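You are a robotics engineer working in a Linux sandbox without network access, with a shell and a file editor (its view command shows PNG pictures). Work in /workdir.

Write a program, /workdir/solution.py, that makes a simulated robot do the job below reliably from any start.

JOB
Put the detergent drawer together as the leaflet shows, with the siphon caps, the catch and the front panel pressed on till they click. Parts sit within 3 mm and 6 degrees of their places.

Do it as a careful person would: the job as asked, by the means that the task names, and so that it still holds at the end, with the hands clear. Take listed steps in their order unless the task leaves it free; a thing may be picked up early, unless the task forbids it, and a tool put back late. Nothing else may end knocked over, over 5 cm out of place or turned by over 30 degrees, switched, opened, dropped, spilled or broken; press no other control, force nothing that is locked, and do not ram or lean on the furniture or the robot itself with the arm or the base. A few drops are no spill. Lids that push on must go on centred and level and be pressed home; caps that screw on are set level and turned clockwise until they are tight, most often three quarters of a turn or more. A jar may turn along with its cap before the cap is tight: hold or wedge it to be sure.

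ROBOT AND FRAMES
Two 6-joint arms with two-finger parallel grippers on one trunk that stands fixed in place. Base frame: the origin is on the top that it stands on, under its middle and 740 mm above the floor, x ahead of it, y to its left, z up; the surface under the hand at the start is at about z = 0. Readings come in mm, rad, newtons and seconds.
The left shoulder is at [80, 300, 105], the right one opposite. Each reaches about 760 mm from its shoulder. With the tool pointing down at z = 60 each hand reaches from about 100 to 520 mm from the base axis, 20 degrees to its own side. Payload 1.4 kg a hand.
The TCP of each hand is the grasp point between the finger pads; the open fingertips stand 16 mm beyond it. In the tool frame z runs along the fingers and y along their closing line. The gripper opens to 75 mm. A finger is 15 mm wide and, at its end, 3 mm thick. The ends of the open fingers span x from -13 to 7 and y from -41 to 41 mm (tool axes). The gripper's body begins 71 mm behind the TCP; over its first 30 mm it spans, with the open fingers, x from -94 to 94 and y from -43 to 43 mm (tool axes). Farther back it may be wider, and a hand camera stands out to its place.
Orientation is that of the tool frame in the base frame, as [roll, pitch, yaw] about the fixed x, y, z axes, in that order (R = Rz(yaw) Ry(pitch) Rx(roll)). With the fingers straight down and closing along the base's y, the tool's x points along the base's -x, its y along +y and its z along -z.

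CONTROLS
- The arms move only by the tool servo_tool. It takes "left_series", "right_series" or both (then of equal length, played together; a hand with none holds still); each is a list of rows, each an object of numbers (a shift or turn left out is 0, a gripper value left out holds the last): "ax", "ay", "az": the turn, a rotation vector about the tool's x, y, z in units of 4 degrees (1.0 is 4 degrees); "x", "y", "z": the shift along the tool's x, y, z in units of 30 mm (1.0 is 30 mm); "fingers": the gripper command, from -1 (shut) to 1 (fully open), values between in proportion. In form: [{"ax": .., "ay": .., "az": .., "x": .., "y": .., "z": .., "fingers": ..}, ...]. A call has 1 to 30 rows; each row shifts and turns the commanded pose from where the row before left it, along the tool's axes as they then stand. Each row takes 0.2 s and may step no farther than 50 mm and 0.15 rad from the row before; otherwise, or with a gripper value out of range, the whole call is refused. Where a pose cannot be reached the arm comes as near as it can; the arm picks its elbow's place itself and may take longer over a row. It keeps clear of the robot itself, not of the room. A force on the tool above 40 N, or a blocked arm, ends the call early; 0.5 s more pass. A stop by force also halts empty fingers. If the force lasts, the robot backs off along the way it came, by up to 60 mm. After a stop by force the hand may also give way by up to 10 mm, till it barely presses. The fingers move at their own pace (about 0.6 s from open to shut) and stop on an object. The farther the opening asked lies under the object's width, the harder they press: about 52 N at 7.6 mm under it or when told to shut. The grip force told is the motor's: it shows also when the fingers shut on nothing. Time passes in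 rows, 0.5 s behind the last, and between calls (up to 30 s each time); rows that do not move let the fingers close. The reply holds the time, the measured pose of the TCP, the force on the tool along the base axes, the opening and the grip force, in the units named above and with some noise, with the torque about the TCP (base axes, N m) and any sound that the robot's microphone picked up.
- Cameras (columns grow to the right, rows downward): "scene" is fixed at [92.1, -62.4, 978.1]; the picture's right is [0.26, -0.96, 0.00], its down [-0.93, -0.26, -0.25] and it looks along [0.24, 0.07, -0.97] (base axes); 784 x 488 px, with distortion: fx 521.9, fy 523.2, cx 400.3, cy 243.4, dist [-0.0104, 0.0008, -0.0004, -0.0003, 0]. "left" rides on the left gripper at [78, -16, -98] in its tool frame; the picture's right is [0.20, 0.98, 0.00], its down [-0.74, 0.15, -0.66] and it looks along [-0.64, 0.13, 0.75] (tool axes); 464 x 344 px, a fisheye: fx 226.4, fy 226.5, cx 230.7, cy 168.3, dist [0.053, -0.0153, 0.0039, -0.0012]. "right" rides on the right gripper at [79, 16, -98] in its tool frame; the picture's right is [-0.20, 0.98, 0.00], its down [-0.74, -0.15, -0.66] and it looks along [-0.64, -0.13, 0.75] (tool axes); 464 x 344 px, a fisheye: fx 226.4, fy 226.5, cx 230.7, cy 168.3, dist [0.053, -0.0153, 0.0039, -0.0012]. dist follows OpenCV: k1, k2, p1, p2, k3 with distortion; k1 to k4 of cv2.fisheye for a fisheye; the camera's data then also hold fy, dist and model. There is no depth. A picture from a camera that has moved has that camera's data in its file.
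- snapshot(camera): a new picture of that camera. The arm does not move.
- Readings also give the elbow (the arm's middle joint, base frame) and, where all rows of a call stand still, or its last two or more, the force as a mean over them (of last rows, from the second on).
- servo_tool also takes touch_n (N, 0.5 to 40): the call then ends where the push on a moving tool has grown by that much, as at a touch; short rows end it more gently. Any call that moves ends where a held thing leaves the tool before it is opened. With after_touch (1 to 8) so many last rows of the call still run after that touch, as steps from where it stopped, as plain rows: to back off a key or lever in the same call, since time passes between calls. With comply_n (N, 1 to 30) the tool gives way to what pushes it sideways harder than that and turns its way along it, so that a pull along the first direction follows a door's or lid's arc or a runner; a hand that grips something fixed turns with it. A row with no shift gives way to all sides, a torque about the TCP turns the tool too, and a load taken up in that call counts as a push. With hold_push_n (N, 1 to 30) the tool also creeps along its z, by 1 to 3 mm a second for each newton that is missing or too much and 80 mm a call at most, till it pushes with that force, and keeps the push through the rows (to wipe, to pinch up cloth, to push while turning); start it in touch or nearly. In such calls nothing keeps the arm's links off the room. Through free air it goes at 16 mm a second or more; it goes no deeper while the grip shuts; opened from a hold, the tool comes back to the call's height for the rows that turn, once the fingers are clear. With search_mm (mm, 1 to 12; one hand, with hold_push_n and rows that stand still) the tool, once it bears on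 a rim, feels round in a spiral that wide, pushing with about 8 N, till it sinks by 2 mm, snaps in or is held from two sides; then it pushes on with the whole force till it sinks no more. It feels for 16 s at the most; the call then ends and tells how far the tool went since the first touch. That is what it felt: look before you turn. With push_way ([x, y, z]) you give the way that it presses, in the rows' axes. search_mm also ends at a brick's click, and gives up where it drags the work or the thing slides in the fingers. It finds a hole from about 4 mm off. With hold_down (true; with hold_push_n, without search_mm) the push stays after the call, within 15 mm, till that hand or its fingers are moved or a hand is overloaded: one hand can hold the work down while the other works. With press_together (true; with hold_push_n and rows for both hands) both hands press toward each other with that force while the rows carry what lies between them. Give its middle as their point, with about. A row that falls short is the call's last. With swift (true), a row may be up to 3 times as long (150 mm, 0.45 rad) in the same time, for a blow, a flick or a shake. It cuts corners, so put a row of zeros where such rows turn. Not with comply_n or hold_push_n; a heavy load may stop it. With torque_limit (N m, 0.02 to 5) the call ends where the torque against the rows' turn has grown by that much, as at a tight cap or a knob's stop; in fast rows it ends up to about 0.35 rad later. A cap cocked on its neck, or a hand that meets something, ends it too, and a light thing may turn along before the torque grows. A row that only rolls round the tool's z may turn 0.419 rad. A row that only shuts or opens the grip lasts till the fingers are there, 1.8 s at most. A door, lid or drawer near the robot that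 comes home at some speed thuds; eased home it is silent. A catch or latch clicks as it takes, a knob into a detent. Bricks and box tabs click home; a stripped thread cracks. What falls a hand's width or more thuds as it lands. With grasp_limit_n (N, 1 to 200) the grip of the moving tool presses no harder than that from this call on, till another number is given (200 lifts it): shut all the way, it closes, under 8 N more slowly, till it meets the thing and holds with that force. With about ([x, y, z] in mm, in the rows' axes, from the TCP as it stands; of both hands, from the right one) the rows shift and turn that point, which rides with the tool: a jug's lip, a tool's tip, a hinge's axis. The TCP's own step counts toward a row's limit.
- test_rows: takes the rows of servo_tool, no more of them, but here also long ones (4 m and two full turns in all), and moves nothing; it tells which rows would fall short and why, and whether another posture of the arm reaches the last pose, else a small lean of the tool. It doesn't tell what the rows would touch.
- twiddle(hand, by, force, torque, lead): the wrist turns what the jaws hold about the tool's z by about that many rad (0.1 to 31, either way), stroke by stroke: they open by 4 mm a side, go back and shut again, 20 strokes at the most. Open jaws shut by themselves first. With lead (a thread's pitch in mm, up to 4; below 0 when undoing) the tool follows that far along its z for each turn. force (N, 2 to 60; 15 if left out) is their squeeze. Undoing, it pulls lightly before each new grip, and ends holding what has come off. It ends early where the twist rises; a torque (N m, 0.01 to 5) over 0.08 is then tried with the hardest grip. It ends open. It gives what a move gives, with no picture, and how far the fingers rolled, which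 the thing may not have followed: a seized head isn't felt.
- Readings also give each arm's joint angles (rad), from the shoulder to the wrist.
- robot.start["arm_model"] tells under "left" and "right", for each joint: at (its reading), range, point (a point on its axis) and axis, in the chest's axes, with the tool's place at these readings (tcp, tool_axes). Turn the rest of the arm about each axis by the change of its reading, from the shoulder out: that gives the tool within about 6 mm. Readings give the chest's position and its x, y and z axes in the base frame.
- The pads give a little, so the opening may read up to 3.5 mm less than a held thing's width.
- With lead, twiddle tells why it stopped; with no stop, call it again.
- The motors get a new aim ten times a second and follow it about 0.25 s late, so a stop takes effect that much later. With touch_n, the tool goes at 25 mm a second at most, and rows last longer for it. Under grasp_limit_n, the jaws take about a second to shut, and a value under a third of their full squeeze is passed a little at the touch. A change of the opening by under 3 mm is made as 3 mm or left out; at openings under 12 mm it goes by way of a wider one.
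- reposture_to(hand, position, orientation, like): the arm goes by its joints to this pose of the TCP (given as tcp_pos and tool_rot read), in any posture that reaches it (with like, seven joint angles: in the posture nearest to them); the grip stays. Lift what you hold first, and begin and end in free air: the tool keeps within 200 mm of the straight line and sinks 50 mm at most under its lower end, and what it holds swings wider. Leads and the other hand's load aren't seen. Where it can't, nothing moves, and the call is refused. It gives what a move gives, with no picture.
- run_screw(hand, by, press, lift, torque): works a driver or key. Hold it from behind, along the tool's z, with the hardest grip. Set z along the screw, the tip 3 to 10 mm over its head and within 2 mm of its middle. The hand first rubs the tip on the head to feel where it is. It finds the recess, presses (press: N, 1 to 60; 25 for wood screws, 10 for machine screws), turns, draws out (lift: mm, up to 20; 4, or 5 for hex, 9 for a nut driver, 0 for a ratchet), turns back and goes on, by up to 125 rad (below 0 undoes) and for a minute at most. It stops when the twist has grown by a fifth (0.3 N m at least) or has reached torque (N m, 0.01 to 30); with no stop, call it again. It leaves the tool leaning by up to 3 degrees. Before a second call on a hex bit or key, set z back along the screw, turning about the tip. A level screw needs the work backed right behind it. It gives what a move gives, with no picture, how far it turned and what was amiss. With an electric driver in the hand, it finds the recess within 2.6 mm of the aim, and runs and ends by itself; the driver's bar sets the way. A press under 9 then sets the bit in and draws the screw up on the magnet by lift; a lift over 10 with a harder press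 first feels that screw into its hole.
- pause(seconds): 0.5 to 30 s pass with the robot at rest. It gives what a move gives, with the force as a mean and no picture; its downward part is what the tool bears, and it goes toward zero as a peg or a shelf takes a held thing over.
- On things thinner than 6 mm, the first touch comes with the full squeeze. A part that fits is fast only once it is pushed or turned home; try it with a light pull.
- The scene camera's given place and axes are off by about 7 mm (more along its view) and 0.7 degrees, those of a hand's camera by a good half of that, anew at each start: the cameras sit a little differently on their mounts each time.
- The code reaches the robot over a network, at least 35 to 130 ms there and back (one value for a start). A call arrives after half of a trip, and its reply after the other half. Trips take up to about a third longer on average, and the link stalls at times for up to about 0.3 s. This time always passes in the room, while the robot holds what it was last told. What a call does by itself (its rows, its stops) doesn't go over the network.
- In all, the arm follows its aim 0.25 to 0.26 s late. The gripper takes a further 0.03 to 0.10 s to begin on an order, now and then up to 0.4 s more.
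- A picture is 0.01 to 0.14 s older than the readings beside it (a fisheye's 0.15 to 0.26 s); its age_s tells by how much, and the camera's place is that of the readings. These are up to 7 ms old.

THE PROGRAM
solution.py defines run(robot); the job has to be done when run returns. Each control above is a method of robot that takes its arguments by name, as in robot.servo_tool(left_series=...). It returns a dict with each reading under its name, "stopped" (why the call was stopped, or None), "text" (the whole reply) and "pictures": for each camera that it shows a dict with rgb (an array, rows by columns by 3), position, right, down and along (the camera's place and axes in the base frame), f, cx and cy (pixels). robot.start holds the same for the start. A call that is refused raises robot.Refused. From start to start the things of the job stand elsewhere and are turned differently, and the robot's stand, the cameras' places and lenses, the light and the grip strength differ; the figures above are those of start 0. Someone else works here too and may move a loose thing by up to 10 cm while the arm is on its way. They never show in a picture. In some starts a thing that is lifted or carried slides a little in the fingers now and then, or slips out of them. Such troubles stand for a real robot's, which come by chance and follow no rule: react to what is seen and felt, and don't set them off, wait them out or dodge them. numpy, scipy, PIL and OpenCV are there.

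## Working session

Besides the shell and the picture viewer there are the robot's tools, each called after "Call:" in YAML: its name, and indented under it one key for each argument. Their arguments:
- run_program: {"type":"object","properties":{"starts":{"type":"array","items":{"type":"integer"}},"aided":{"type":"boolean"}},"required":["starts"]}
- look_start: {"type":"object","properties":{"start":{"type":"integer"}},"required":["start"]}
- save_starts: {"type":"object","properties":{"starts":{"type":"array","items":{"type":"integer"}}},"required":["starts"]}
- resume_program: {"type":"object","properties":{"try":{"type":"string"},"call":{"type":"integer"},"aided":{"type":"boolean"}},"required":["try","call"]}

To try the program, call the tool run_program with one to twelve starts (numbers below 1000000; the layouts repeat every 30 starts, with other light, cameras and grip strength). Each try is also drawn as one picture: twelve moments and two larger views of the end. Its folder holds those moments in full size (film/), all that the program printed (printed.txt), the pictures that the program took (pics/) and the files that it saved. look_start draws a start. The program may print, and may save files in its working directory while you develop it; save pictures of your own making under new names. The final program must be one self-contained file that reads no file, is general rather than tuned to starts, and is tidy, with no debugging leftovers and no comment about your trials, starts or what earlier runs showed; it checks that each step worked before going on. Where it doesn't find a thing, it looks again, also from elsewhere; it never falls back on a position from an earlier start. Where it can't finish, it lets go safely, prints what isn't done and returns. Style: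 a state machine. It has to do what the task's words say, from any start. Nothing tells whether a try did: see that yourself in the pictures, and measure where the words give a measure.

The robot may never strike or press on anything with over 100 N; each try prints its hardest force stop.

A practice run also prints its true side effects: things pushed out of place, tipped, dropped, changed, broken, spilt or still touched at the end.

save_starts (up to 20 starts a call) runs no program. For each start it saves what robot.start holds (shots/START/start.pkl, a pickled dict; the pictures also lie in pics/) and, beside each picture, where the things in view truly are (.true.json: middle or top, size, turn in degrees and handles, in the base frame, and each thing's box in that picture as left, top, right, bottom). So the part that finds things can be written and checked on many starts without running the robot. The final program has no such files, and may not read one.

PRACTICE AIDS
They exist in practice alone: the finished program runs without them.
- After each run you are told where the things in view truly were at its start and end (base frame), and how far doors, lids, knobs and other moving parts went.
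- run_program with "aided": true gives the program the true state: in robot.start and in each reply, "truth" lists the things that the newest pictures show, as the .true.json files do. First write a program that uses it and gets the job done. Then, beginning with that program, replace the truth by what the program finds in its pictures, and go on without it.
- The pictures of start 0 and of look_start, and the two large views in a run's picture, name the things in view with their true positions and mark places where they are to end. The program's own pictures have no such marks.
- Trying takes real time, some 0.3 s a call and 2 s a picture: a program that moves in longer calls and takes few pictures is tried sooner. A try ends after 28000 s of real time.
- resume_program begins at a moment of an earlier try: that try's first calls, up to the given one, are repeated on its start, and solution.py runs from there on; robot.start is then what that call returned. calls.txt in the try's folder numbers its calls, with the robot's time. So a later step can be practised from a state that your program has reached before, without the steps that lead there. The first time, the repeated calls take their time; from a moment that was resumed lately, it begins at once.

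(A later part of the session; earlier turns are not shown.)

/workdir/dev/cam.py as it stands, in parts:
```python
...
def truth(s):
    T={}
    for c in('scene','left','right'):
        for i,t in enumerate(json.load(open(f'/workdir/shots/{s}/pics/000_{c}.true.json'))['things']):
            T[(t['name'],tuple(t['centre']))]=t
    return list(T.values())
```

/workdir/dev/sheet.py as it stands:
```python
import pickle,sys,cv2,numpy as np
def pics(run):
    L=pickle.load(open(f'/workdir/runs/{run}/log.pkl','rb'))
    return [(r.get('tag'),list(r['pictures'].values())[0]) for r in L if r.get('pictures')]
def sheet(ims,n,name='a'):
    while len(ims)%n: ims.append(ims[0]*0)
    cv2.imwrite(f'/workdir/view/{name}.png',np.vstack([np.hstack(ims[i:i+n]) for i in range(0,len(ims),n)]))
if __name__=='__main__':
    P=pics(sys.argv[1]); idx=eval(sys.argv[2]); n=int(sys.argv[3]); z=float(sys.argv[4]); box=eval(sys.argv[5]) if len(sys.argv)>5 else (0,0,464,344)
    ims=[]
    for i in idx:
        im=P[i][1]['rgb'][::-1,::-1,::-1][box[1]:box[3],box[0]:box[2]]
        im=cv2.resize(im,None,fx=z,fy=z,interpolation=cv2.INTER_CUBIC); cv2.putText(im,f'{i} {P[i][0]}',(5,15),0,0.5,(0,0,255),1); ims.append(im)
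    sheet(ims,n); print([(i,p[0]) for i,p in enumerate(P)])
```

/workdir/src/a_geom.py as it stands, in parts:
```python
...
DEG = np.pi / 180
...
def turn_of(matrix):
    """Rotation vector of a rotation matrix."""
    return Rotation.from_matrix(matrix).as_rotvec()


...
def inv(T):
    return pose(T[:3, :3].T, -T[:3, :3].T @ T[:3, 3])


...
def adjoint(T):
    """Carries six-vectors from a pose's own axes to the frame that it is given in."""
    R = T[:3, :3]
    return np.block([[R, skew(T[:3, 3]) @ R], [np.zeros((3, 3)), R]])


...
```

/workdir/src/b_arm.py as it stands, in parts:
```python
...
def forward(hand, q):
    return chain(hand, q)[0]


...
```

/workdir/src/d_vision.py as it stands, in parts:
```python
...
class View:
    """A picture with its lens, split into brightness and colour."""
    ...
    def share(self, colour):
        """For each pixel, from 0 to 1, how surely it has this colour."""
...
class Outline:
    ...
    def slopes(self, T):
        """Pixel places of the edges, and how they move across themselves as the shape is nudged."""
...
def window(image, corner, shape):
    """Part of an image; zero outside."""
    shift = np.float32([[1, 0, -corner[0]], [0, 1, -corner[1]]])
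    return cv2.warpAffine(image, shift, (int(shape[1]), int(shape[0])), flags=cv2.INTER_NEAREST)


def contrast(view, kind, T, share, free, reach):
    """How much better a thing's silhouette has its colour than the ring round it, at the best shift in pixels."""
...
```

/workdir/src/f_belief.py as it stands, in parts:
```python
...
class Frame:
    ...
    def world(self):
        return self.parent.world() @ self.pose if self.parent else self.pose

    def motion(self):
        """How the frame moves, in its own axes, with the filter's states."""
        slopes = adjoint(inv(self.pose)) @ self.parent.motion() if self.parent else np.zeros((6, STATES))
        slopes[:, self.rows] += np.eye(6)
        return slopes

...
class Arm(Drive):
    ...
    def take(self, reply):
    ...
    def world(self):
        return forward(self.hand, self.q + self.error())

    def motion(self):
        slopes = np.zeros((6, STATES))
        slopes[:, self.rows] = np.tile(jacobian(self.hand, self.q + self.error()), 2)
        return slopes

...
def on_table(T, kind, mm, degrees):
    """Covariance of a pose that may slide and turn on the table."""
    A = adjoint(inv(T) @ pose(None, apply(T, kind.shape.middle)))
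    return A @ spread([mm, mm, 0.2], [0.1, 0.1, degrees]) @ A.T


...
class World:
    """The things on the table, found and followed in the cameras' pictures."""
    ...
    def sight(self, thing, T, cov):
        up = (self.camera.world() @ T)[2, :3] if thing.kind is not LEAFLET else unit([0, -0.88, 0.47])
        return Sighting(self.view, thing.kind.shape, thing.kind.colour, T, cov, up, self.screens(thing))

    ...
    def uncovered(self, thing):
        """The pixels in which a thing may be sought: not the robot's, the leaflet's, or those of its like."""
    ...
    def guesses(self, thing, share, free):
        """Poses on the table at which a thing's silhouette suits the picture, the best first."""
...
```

```bash
cd /workdir/dev; cat > p2.py <<'E'
from lib import *
from cam import truth
ims=[]
for run in sys.argv[1:]:
    L=pickle.load(open(f'/workdir/runs/{run}/log.pkl','rb')); TR=truth(int(run.split('start')[1])%30)
    dr=[x for x in TR if x['name']=='detergent drawer'][0]
    class R:
        start=L[0]['reply']
        def snapshot(s,camera): return cur['reply']
    for i in(4,5,1,2):
        W=World(R()); cur=L[i]
        for a in W.arms:
            T=forward(a.hand,cur['q'][a.hand]); a.take({a.hand+'_tool_rot':Rotation.from_matrix(T[:3,:3]).as_euler('xyz'),a.hand+'_tcp_pos':T[:3,3],a.hand+'_gripper_width':75})
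        arm={a.hand:a for a in W.arms}[cur['kind']]
        W.view=View(cur['reply']['pictures'][cur['kind']]); W.camera=arm.camera
        th=W.drawer; kind=DRAWER; share,free=W.view.share(None),W.uncovered(th)
        G=W.guesses(th,share,free); print(run,i,dr['centre'],dr['yaw'])
        for score,T in G:
            guess=inv(W.camera.world())@T; slopes=adjoint(inv(guess))@W.camera.motion()
            s=W.sight(th,guess,on_table(T,kind,2+.05*kind.shape.radius,6)+slopes@W.belief.cov@slopes.T*.5)
            print('   %.2f'%score,T[:2,3],round(turn_of(T[:3,:3])[2]/DEG),'-> %.2f seen %.2f contrast %.2f'%(s.score,s.seen,contrast(W.view,kind,s.pose,share,free,0)[0]))
        ims.append((np.dstack([share*free,share*free,share])*255).astype(np.uint8)[::-1,::-1])
sheet(ims,4)
E
timeout 300 python3 p2.py 009_start30 009_start37 009_start38 009_start43
```

```text
009_start30 4 [278.0, 41.0, 23.0] -73.0
   0.55 [642.76 124.31] 165 -> 0.13 seen 0.21 contrast -0.03
   0.51 [653.9 133.3] 0 -> 0.20 seen 0.80 contrast 0.24
   0.48 [630.68 171.02] 135 -> 0.09 seen 0.49 contrast 0.21
   0.47 [631.45 176.85] -45 -> 0.18 seen 0.42 contrast 0.14
   0.47 [ 672.64 -129.89] -90 -> 0.09 seen 0.74 contrast 0.26
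   0.46 [609.76 113.6 ] -30 -> 0.12 seen 0.66 contrast 0.14
   0.46 [ 665.73 -123.6 ] 75 -> 0.16 seen 0.82 contrast 0.26
   0.44 [282.97  54.38] -75 -> 0.88 seen 0.84 contrast 0.49
009_start30 5 [278.0, 41.0, 23.0] -73.0
   0.59 [ 645.31 -145.38] -120 -> 0.15 seen 0.70 contrast 0.57
   0.58 [ 661.16 -136.07] 75 -> 0.19 seen 0.85 contrast 0.23
   0.49 [610.19 -95.38] 0 -> 0.13 seen 0.57 contrast 0.33
   0.49 [ 597.01 -110.3 ] 180 -> 0.17 seen 0.91 contrast 0.27
   0.45 [ 636.47 -167.78] 45 -> 0.06 seen 0.58 contrast 0.16
   0.45 [675.63 130.3 ] -105 -> 0.12 seen 0.84 contrast 0.20
   0.44 [ 597.78 -106.83] 30 -> 0.05 seen 0.61 contrast 0.29
   0.43 [ 682.33 -162.02] -90 -> 0.11 seen 0.40 contrast 0.16
009_start30 1 [278.0, 41.0, 23.0] -73.0
   0.61 [618.79 136.91] 165 -> 0.15 seen 0.80 contrast 0.35
   0.61 [618.58 124.28] 0 -> 0.14 seen 0.92 contrast 0.27
   0.59 [655.7  186.14] 75 -> 0.13 seen 0.79 contrast 0.51
   0.56 [665.91 180.98] -90 -> 0.14 seen 0.64 contrast 0.25
   0.52 [654.01 172.46] -135 -> 0.12 seen 0.59 contrast 0.32
   0.51 [648.67 175.72] 30 -> 0.11 seen 0.70 contrast 0.22
   0.50 [610.58 152.49] -30 -> 0.13 seen 0.74 contrast 0.43
   0.50 [582.04 -31.77] 180 -> 0.12 seen 0.61 contrast 0.49
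009_start30 2 [278.0, 41.0, 23.0] -73.0
   0.66 [623.68 -53.7 ] 0 -> 0.22 seen 0.86 contrast 0.34
   0.66 [616.44 -62.19] 180 -> 0.19 seen 0.90 contrast 0.36
   0.52 [279.89  68.74] 105 -> 0.38 seen 1.00 contrast 0.30
   0.51 [279.73  63.76] -75 -> 0.85 seen 1.00 contrast 0.51
   0.50 [608.75 -76.45] 45 -> 0.08 seen 0.87 contrast 0.46
   0.49 [604.55 -82.39] -135 -> 0.10 seen 0.87 contrast 0.43
   0.48 [ 643.71 -107.31] -105 -> 0.19 seen 0.54 contrast 0.38
   0.46 [ 642.01 -111.12] 75 -> 0.22 seen 0.79 contrast 0.36
009_start37 4 [338.0, 124.0, 23.0] -115.0
   0.52 [638.45 103.3 ] 0 -> 0.25 seen 0.81 contrast 0.22
   0.51 [633.43 101.86] 180 -> 0.13 seen 0.33 contrast 0.08
   0.48 [608.42 116.97] 150 -> 0.11 seen 0.46 contrast 0.18
   0.43 [623.43 155.47] -45 -> 0.11 seen 0.52 contrast 0.21
   0.41 [687.84 163.08] -75 -> 0.19 seen 0.69 contrast 0.38
   0.41 [ 655.71 -121.29] 75 -> 0.13 seen 0.82 contrast 0.01
   0.40 [683.41 118.  ] -105 -> 0.13 seen 0.64 contrast 0.42
   0.39 [ 659.15 -123.11] -105 -> 0.12 seen 0.74 contrast 0.03
009_start37 5 [338.0, 124.0, 23.0] -115.0
   0.42 [366.52 149.96] 60 -> 0.29 seen 0.74 contrast 0.25
   0.42 [374.89 151.56] -120 -> 0.94 seen 0.77 contrast 0.39
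   0.40 [741.55 179.35] 0 -> 0.10 seen 0.86 contrast 0.07
   0.38 [739.57 181.4 ] 180 -> 0.18 seen 0.97 contrast 0.08
   0.32 [752.31 236.93] 120 -> 0.11 seen 1.00 contrast 0.22
   0.32 [825.45 260.35] -105 -> 0.16 seen 1.00 contrast 0.13
   0.32 [752.31 236.93] -60 -> 0.13 seen 1.00 contrast 0.17
   0.31 [823.16 262.54] 75 -> 0.16 seen 1.00 contrast 0.07
009_start37 1 [338.0, 124.0, 23.0] -115.0
   0.51 [672.08  99.66] 0 -> 0.23 seen 0.82 contrast 0.39
   0.51 [661.97 103.78] 180 -> 0.14 seen 0.53 contrast 0.34
   0.49 [356.68  89.13] -120 -> 0.88 seen 0.93 contrast 0.49
   0.49 [354.03  88.63] 60 -> 0.35 seen 1.00 contrast 0.31
   0.45 [651.67 134.26] 135 -> 0.09 seen 0.73 contrast 0.41
   0.45 [652.77 136.11] -45 -> 0.14 seen 0.57 contrast 0.35
   0.41 [697.87 149.43] -75 -> 0.26 seen 0.56 contrast 0.41
   0.40 [730.94 137.91] 90 -> 0.11 seen 0.60 contrast 0.22
009_start37 2 [338.0, 124.0, 23.0] -115.0
   0.44 [651.23 -91.62] 180 -> 0.24 seen 0.75 contrast 0.40
   0.44 [643.51 -91.7 ] 0 -> 0.31 seen 0.66 contrast 0.42
   0.43 [ 462.04 -647.5 ] -105 -> 0.11 seen 0.71 contrast -0.09
   0.43 [ 492.57 -685.76] 60 -> 0.06 seen 0.75 contrast 0.38
   0.41 [ 424.08 -643.75] 90 -> 0.10 seen 0.51 contrast -0.07
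   0.41 [380.66 627.51] 90 -> 0.13 seen 0.94 contrast -0.11
   0.40 [380.66 627.51] -90 -> 0.00 seen 0.22 contrast 0.38
   0.40 [390.75 623.27] 135 -> 0.07 seen 0.98 contrast -0.13
009_start38 4 [357.0, -302.0, 23.0] -101.0
   0.45 [ 598.53 -285.84] 15 -> 0.22 seen 0.97 contrast 0.07
   0.44 [ 598.13 -279.27] 180 -> 0.14 seen 0.88 contrast 0.07
   0.41 [143.29 555.22] 180 -> 0.07 seen 0.96 contrast 0.26
   0.40 [140.8  552.24] 0 -> 0.07 seen 0.91 contrast 0.27
   0.39 [ 643.83 -258.67] -135 -> 0.11 seen 1.00 contrast 0.01
   0.39 [ 623.3  -221.83] 90 -> 0.10 seen 1.00 contrast 0.19
   0.38 [ 623.3  -221.83] -90 -> 0.18 seen 1.00 contrast 0.21
   0.36 [ 641.86 -254.12] 45 -> 0.13 seen 1.00 contrast 0.30
009_start38 5 [357.0, -302.0, 23.0] -101.0
   0.48 [ 678.63 -235.63] 75 -> 0.15 seen 0.58 contrast 0.26
   0.48 [ 681.27 -228.64] -105 -> 0.18 seen 0.28 contrast 0.07
   0.47 [ 593.19 -246.29] -60 -> 0.10 seen 0.55 contrast 0.23
   0.47 [ 591.37 -243.43] 120 -> 0.09 seen 0.73 contrast 0.37
   0.45 [ 650.16 -197.56] 105 -> 0.06 seen 0.97 contrast 0.01
   0.45 [ 650.16 -197.56] -75 -> 0.12 seen 0.76 contrast 0.46
   0.42 [ 619.45 -282.13] 180 -> 0.18 seen 0.48 contrast 0.45
   0.41 [ 617.41 -278.97] 0 -> 0.16 seen 0.64 contrast 0.15
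009_start38 1 [357.0, -302.0, 23.0] -101.0
   0.63 [ 363.27 -361.82] 75 -> 0.34 seen 1.00 contrast 0.55
   0.63 [ 364.9  -356.08] -105 -> 0.76 seen 1.00 contrast 0.61
   0.51 [ 371.36 -349.26] 105 -> 0.20 seen 1.00 contrast 0.42
   0.51 [ 366.17 -370.81] -75 -> 0.75 seen 1.00 contrast 0.61
   0.46 [ 397.71 -368.1 ] -30 -> 0.20 seen 1.00 contrast 0.28
   0.46 [ 302.36 -360.81] 0 -> 0.34 seen 1.00 contrast 0.02
   0.45 [ 323.95 -373.75] 45 -> 0.16 seen 1.00 contrast 0.08
   0.45 [ 393.57 -369.06] 150 -> 0.30 seen 1.00 contrast 0.28
009_start38 2 [357.0, -302.0, 23.0] -101.0
   0.46 [ 370.48 -300.35] -105 -> 0.79 seen 0.75 contrast 0.48
   0.46 [ 688.33 -241.13] 75 -> 0.10 seen 0.82 contrast 0.34
   0.46 [ 366.47 -303.05] 75 -> 0.33 seen 0.56 contrast 0.46
   0.45 [ 661.67 -229.51] 105 -> 0.15 seen 0.68 contrast 0.25
   0.43 [ 688.14 -245.89] -105 -> 0.15 seen 0.99 contrast 0.23
   0.42 [ 662.88 -231.18] -75 -> 0.17 seen 0.94 contrast 0.17
   0.42 [274.31 529.85] 0 -> 0.08 seen 0.91 contrast 0.15
   0.42 [271.6  518.98] 90 -> 0.01 seen 0.32 contrast 0.02
009_start43 4 [375.0, -26.0, 23.0] 83.0
   0.63 [653.76 173.57] 180 -> 0.18 seen 0.68 contrast 0.27
   0.60 [654.64 179.49] 15 -> 0.14 seen 0.67 contrast 0.37
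   0.52 [670.07 189.1 ] 75 -> 0.11 seen 0.79 contrast 0.44
   0.52 [678.28 184.54] -105 -> 0.17 seen 0.68 contrast 0.20
   0.47 [656.49 191.46] 135 -> 0.10 seen 0.94 contrast 0.15
   0.47 [654.11 198.08] -45 -> 0.12 seen 0.63 contrast 0.17
   0.46 [709.1  234.55] -75 -> 0.29 seen 0.30 contrast -0.04
   0.43 [634.39 177.34] -15 -> 0.21 seen 0.69 contrast 0.35
009_start43 5 [375.0, -26.0, 23.0] 83.0
   0.48 [776.62 137.53] -90 -> 0.12 seen 0.80 contrast 0.11
   0.46 [767.41 139.37] 90 -> 0.12 seen 0.76 contrast -0.03
   0.37 [774.51 368.04] 90 -> 0.16 seen 1.00 contrast 0.06
   0.36 [697.95 258.2 ] 180 -> 0.17 seen 1.00 contrast 0.11
   0.35 [778.42 363.6 ] -90 -> 0.15 seen 1.00 contrast 0.17
   0.35 [713.13 327.49] 120 -> 0.11 seen 1.00 contrast 0.22
   0.35 [696.85 267.01] 0 -> 0.12 seen 1.00 contrast 0.18
   0.35 [711.4 329.6] -60 -> 0.12 seen 1.00 contrast 0.26
009_start43 1 [375.0, -26.0, 23.0] 83.0
   0.64 [669.01 206.74] 180 -> 0.15 seen 0.63 contrast 0.20
   0.61 [669.01 206.74] 0 -> 0.14 seen 0.86 contrast 0.31
   0.55 [715.43 263.19] 90 -> 0.18 seen 0.86 contrast 0.42
   0.55 [724.38 259.14] -90 -> 0.20 seen 0.89 contrast 0.34
   0.48 [650.81 237.29] 150 -> 0.10 seen 0.76 contrast 0.33
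   0.47 [655.89 234.6 ] -30 -> 0.14 seen 0.68 contrast 0.30
   0.46 [386.67 -32.64] -90 -> 0.35 seen 1.00 contrast 0.10
   0.46 [710.53 241.89] -135 -> 0.10 seen 0.63 contrast 0.22
009_start43 2 [375.0, -26.0, 23.0] 83.0
   0.54 [398.92 673.56] -105 -> 0.00 seen 0.28 contrast 0.47
   0.54 [400.69 662.87] 75 -> 0.00 seen 0.29 contrast 0.48
   0.53 [400.69 662.87] -60 -> 0.01 seen 0.28 contrast 0.37
   0.53 [400.69 662.87] 120 -> 0.01 seen 0.32 contrast 0.41
   0.48 [365.4  656.35] 45 -> 0.04 seen 0.67 contrast 0.37
   0.48 [365.4  656.35] -135 -> 0.08 seen 0.84 contrast 0.18
   0.45 [397.12 684.46] -30 -> 0.00 seen 0.28 contrast 0.36
   0.43 [379.64 664.26] 150 -> 0.06 seen 0.90 contrast 0.15
```

View /workdir/view/a.png

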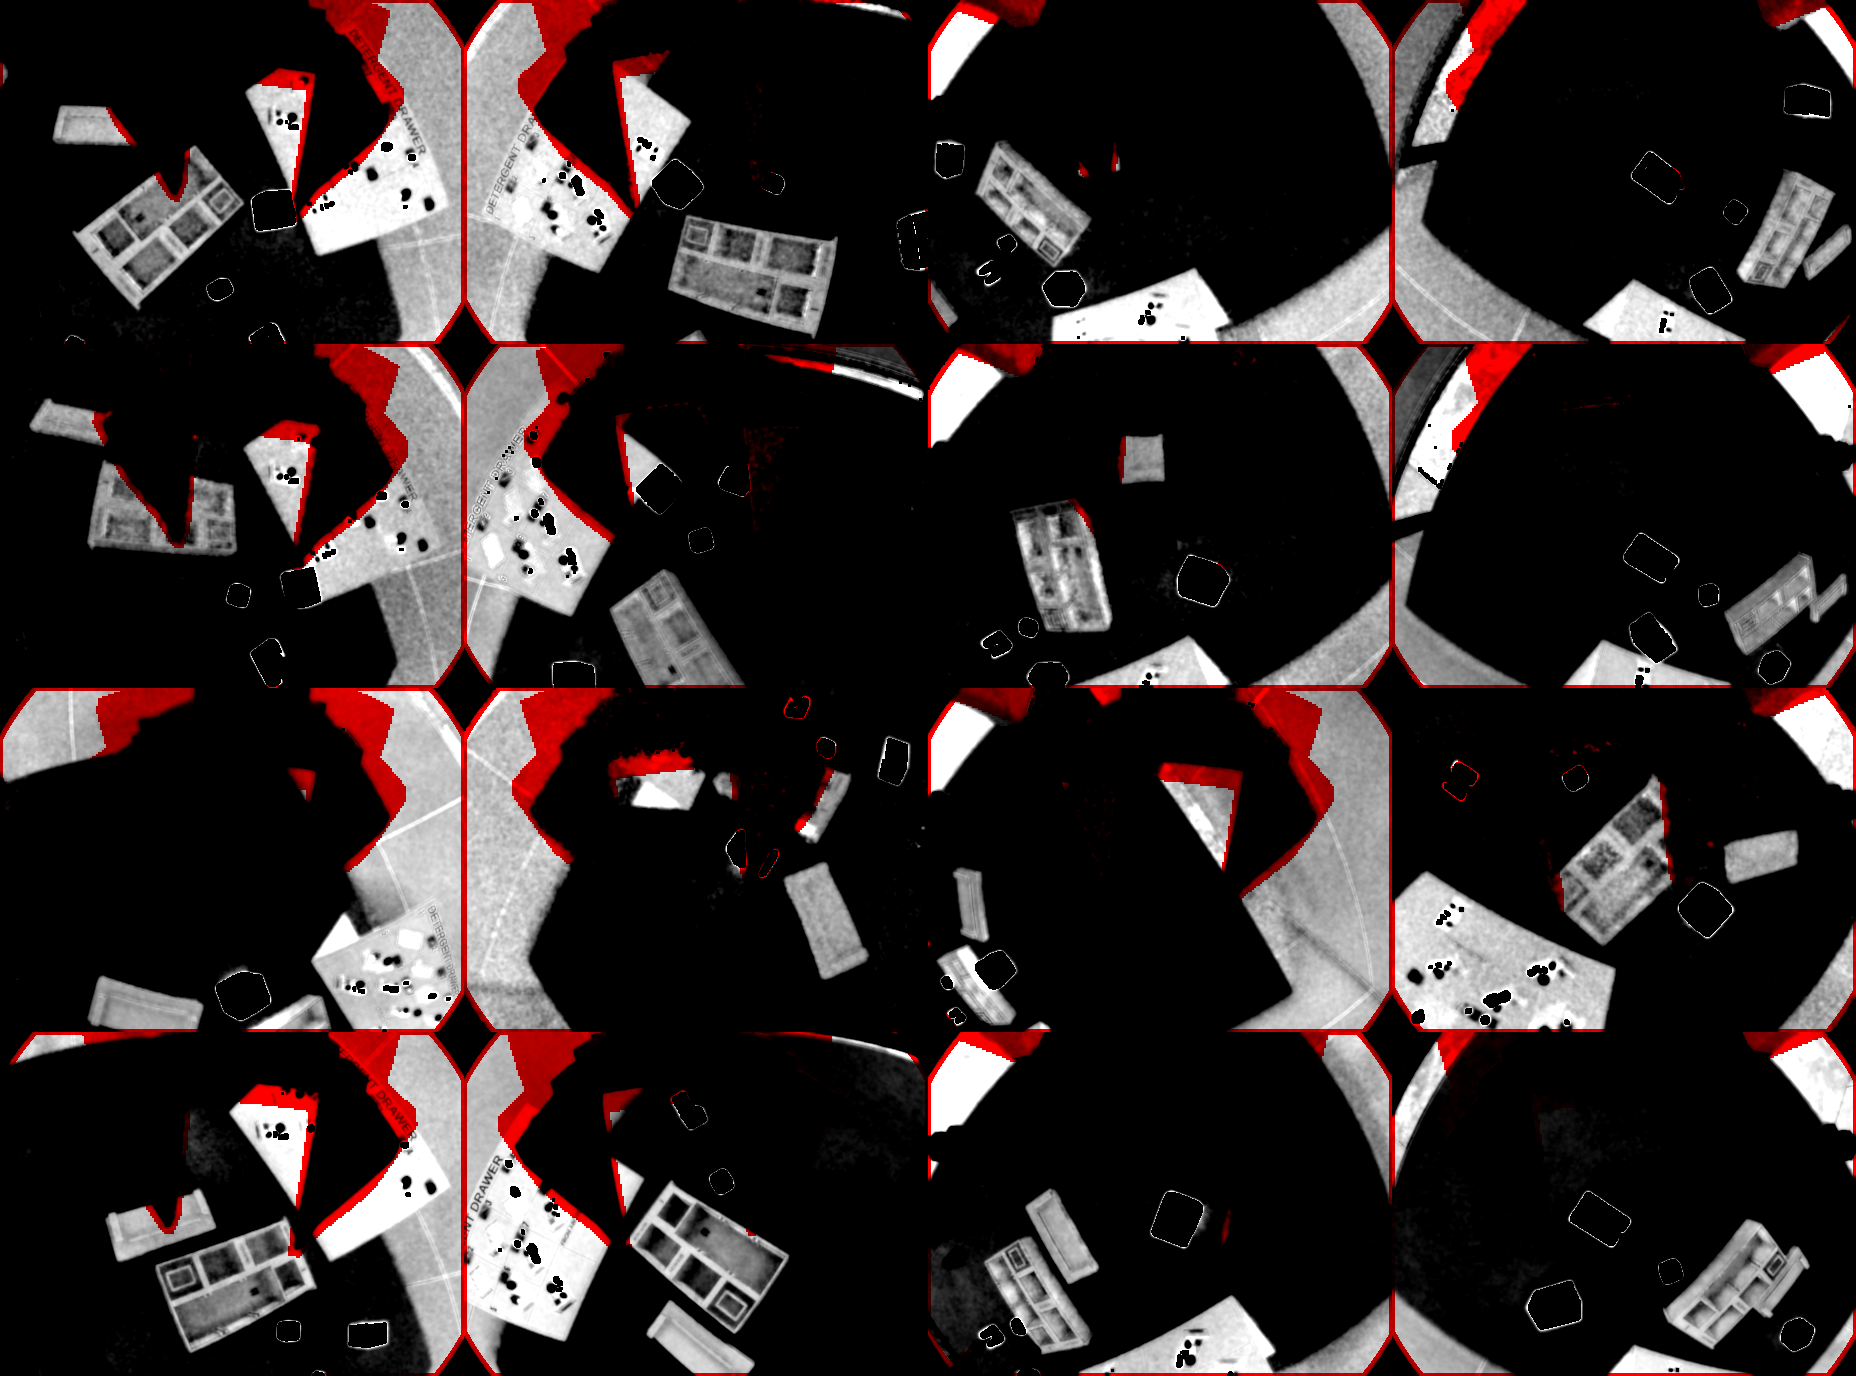

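```bash
cd /workdir/dev; cat > p3.py <<'E'
from lib import *
ims=[]
for run in sys.argv[1:]:
    L=pickle.load(open(f'/workdir/runs/{run}/log.pkl','rb'))
    for i in(4,5,2,3):
        v=View(L[i]['reply']['pictures'][L[i]['kind']])
        b=v.share(BLUE); br=v.share(BROWN)
        m=cv2.GaussianBlur(b,(0,0),6)*cv2.GaussianBlur(br,(0,0),6); r,c=np.unravel_index(m.argmax(),m.shape)
        w=lambda im:cv2.resize(window(im,(c-40,r-40),(80,80)),None,fx=3,fy=3,interpolation=cv2.INTER_CUBIC)
        ims+= [w(v.rgb[:,:,::-1].copy()),w((np.dstack([b,v.share(ORANGE),br])*255).astype(np.uint8))]
        k=window(br,(c-30,r-30),(60,60))>0.3
        print(run,i,np.percentile(window(v.hue,(c-30,r-30),(60,60))[k],[10,50,90]) if k.any() else 0,np.percentile(window(v.strength,(c-30,r-30),(60,60))[k],[10,50,90]) if k.any() else 0)
sheet(ims,8)
E
timeout 300 python3 p3.py 009_start30 009_start37 009_start38 009_start43
```

```text
009_start30 4 [30.75 33.66 35.27] [0.23 0.34 0.39]
009_start30 5 [24.08 28.84 37.14] [0.19 0.27 0.45]
009_start30 2 [30.65 32.94 34.65] [0.23 0.35 0.4 ]
009_start30 3 [31.7  33.4  34.69] [0.22 0.35 0.39]
009_start37 4 [31.66 34.07 35.89] [0.23 0.36 0.41]
009_start37 5 [30.81 33.17 34.74] [0.23 0.35 0.42]
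009_start37 2 [31.7  33.7  35.53] [0.23 0.37 0.41]
009_start37 3 [32.08 34.37 35.87] [0.23 0.33 0.39]
009_start38 4 [27.5  31.02 39.  ] [0.19 0.23 0.35]
009_start38 5 [30.43 33.42 35.38] [0.21 0.33 0.4 ]
009_start38 2 [30.85 33.69 35.26] [0.21 0.32 0.36]
009_start38 3 [24.35 26.26 35.84] [0.18 0.25 0.38]
009_start43 4 [24.09 27.19 37.46] [0.2  0.27 0.45]
009_start43 5 [24.28 27.71 36.45] [0.19 0.28 0.47]
009_start43 2 [31.46 33.05 33.78] [0.24 0.37 0.41]
009_start43 3 [33.25 34.39 35.67] [0.21 0.33 0.38]
```

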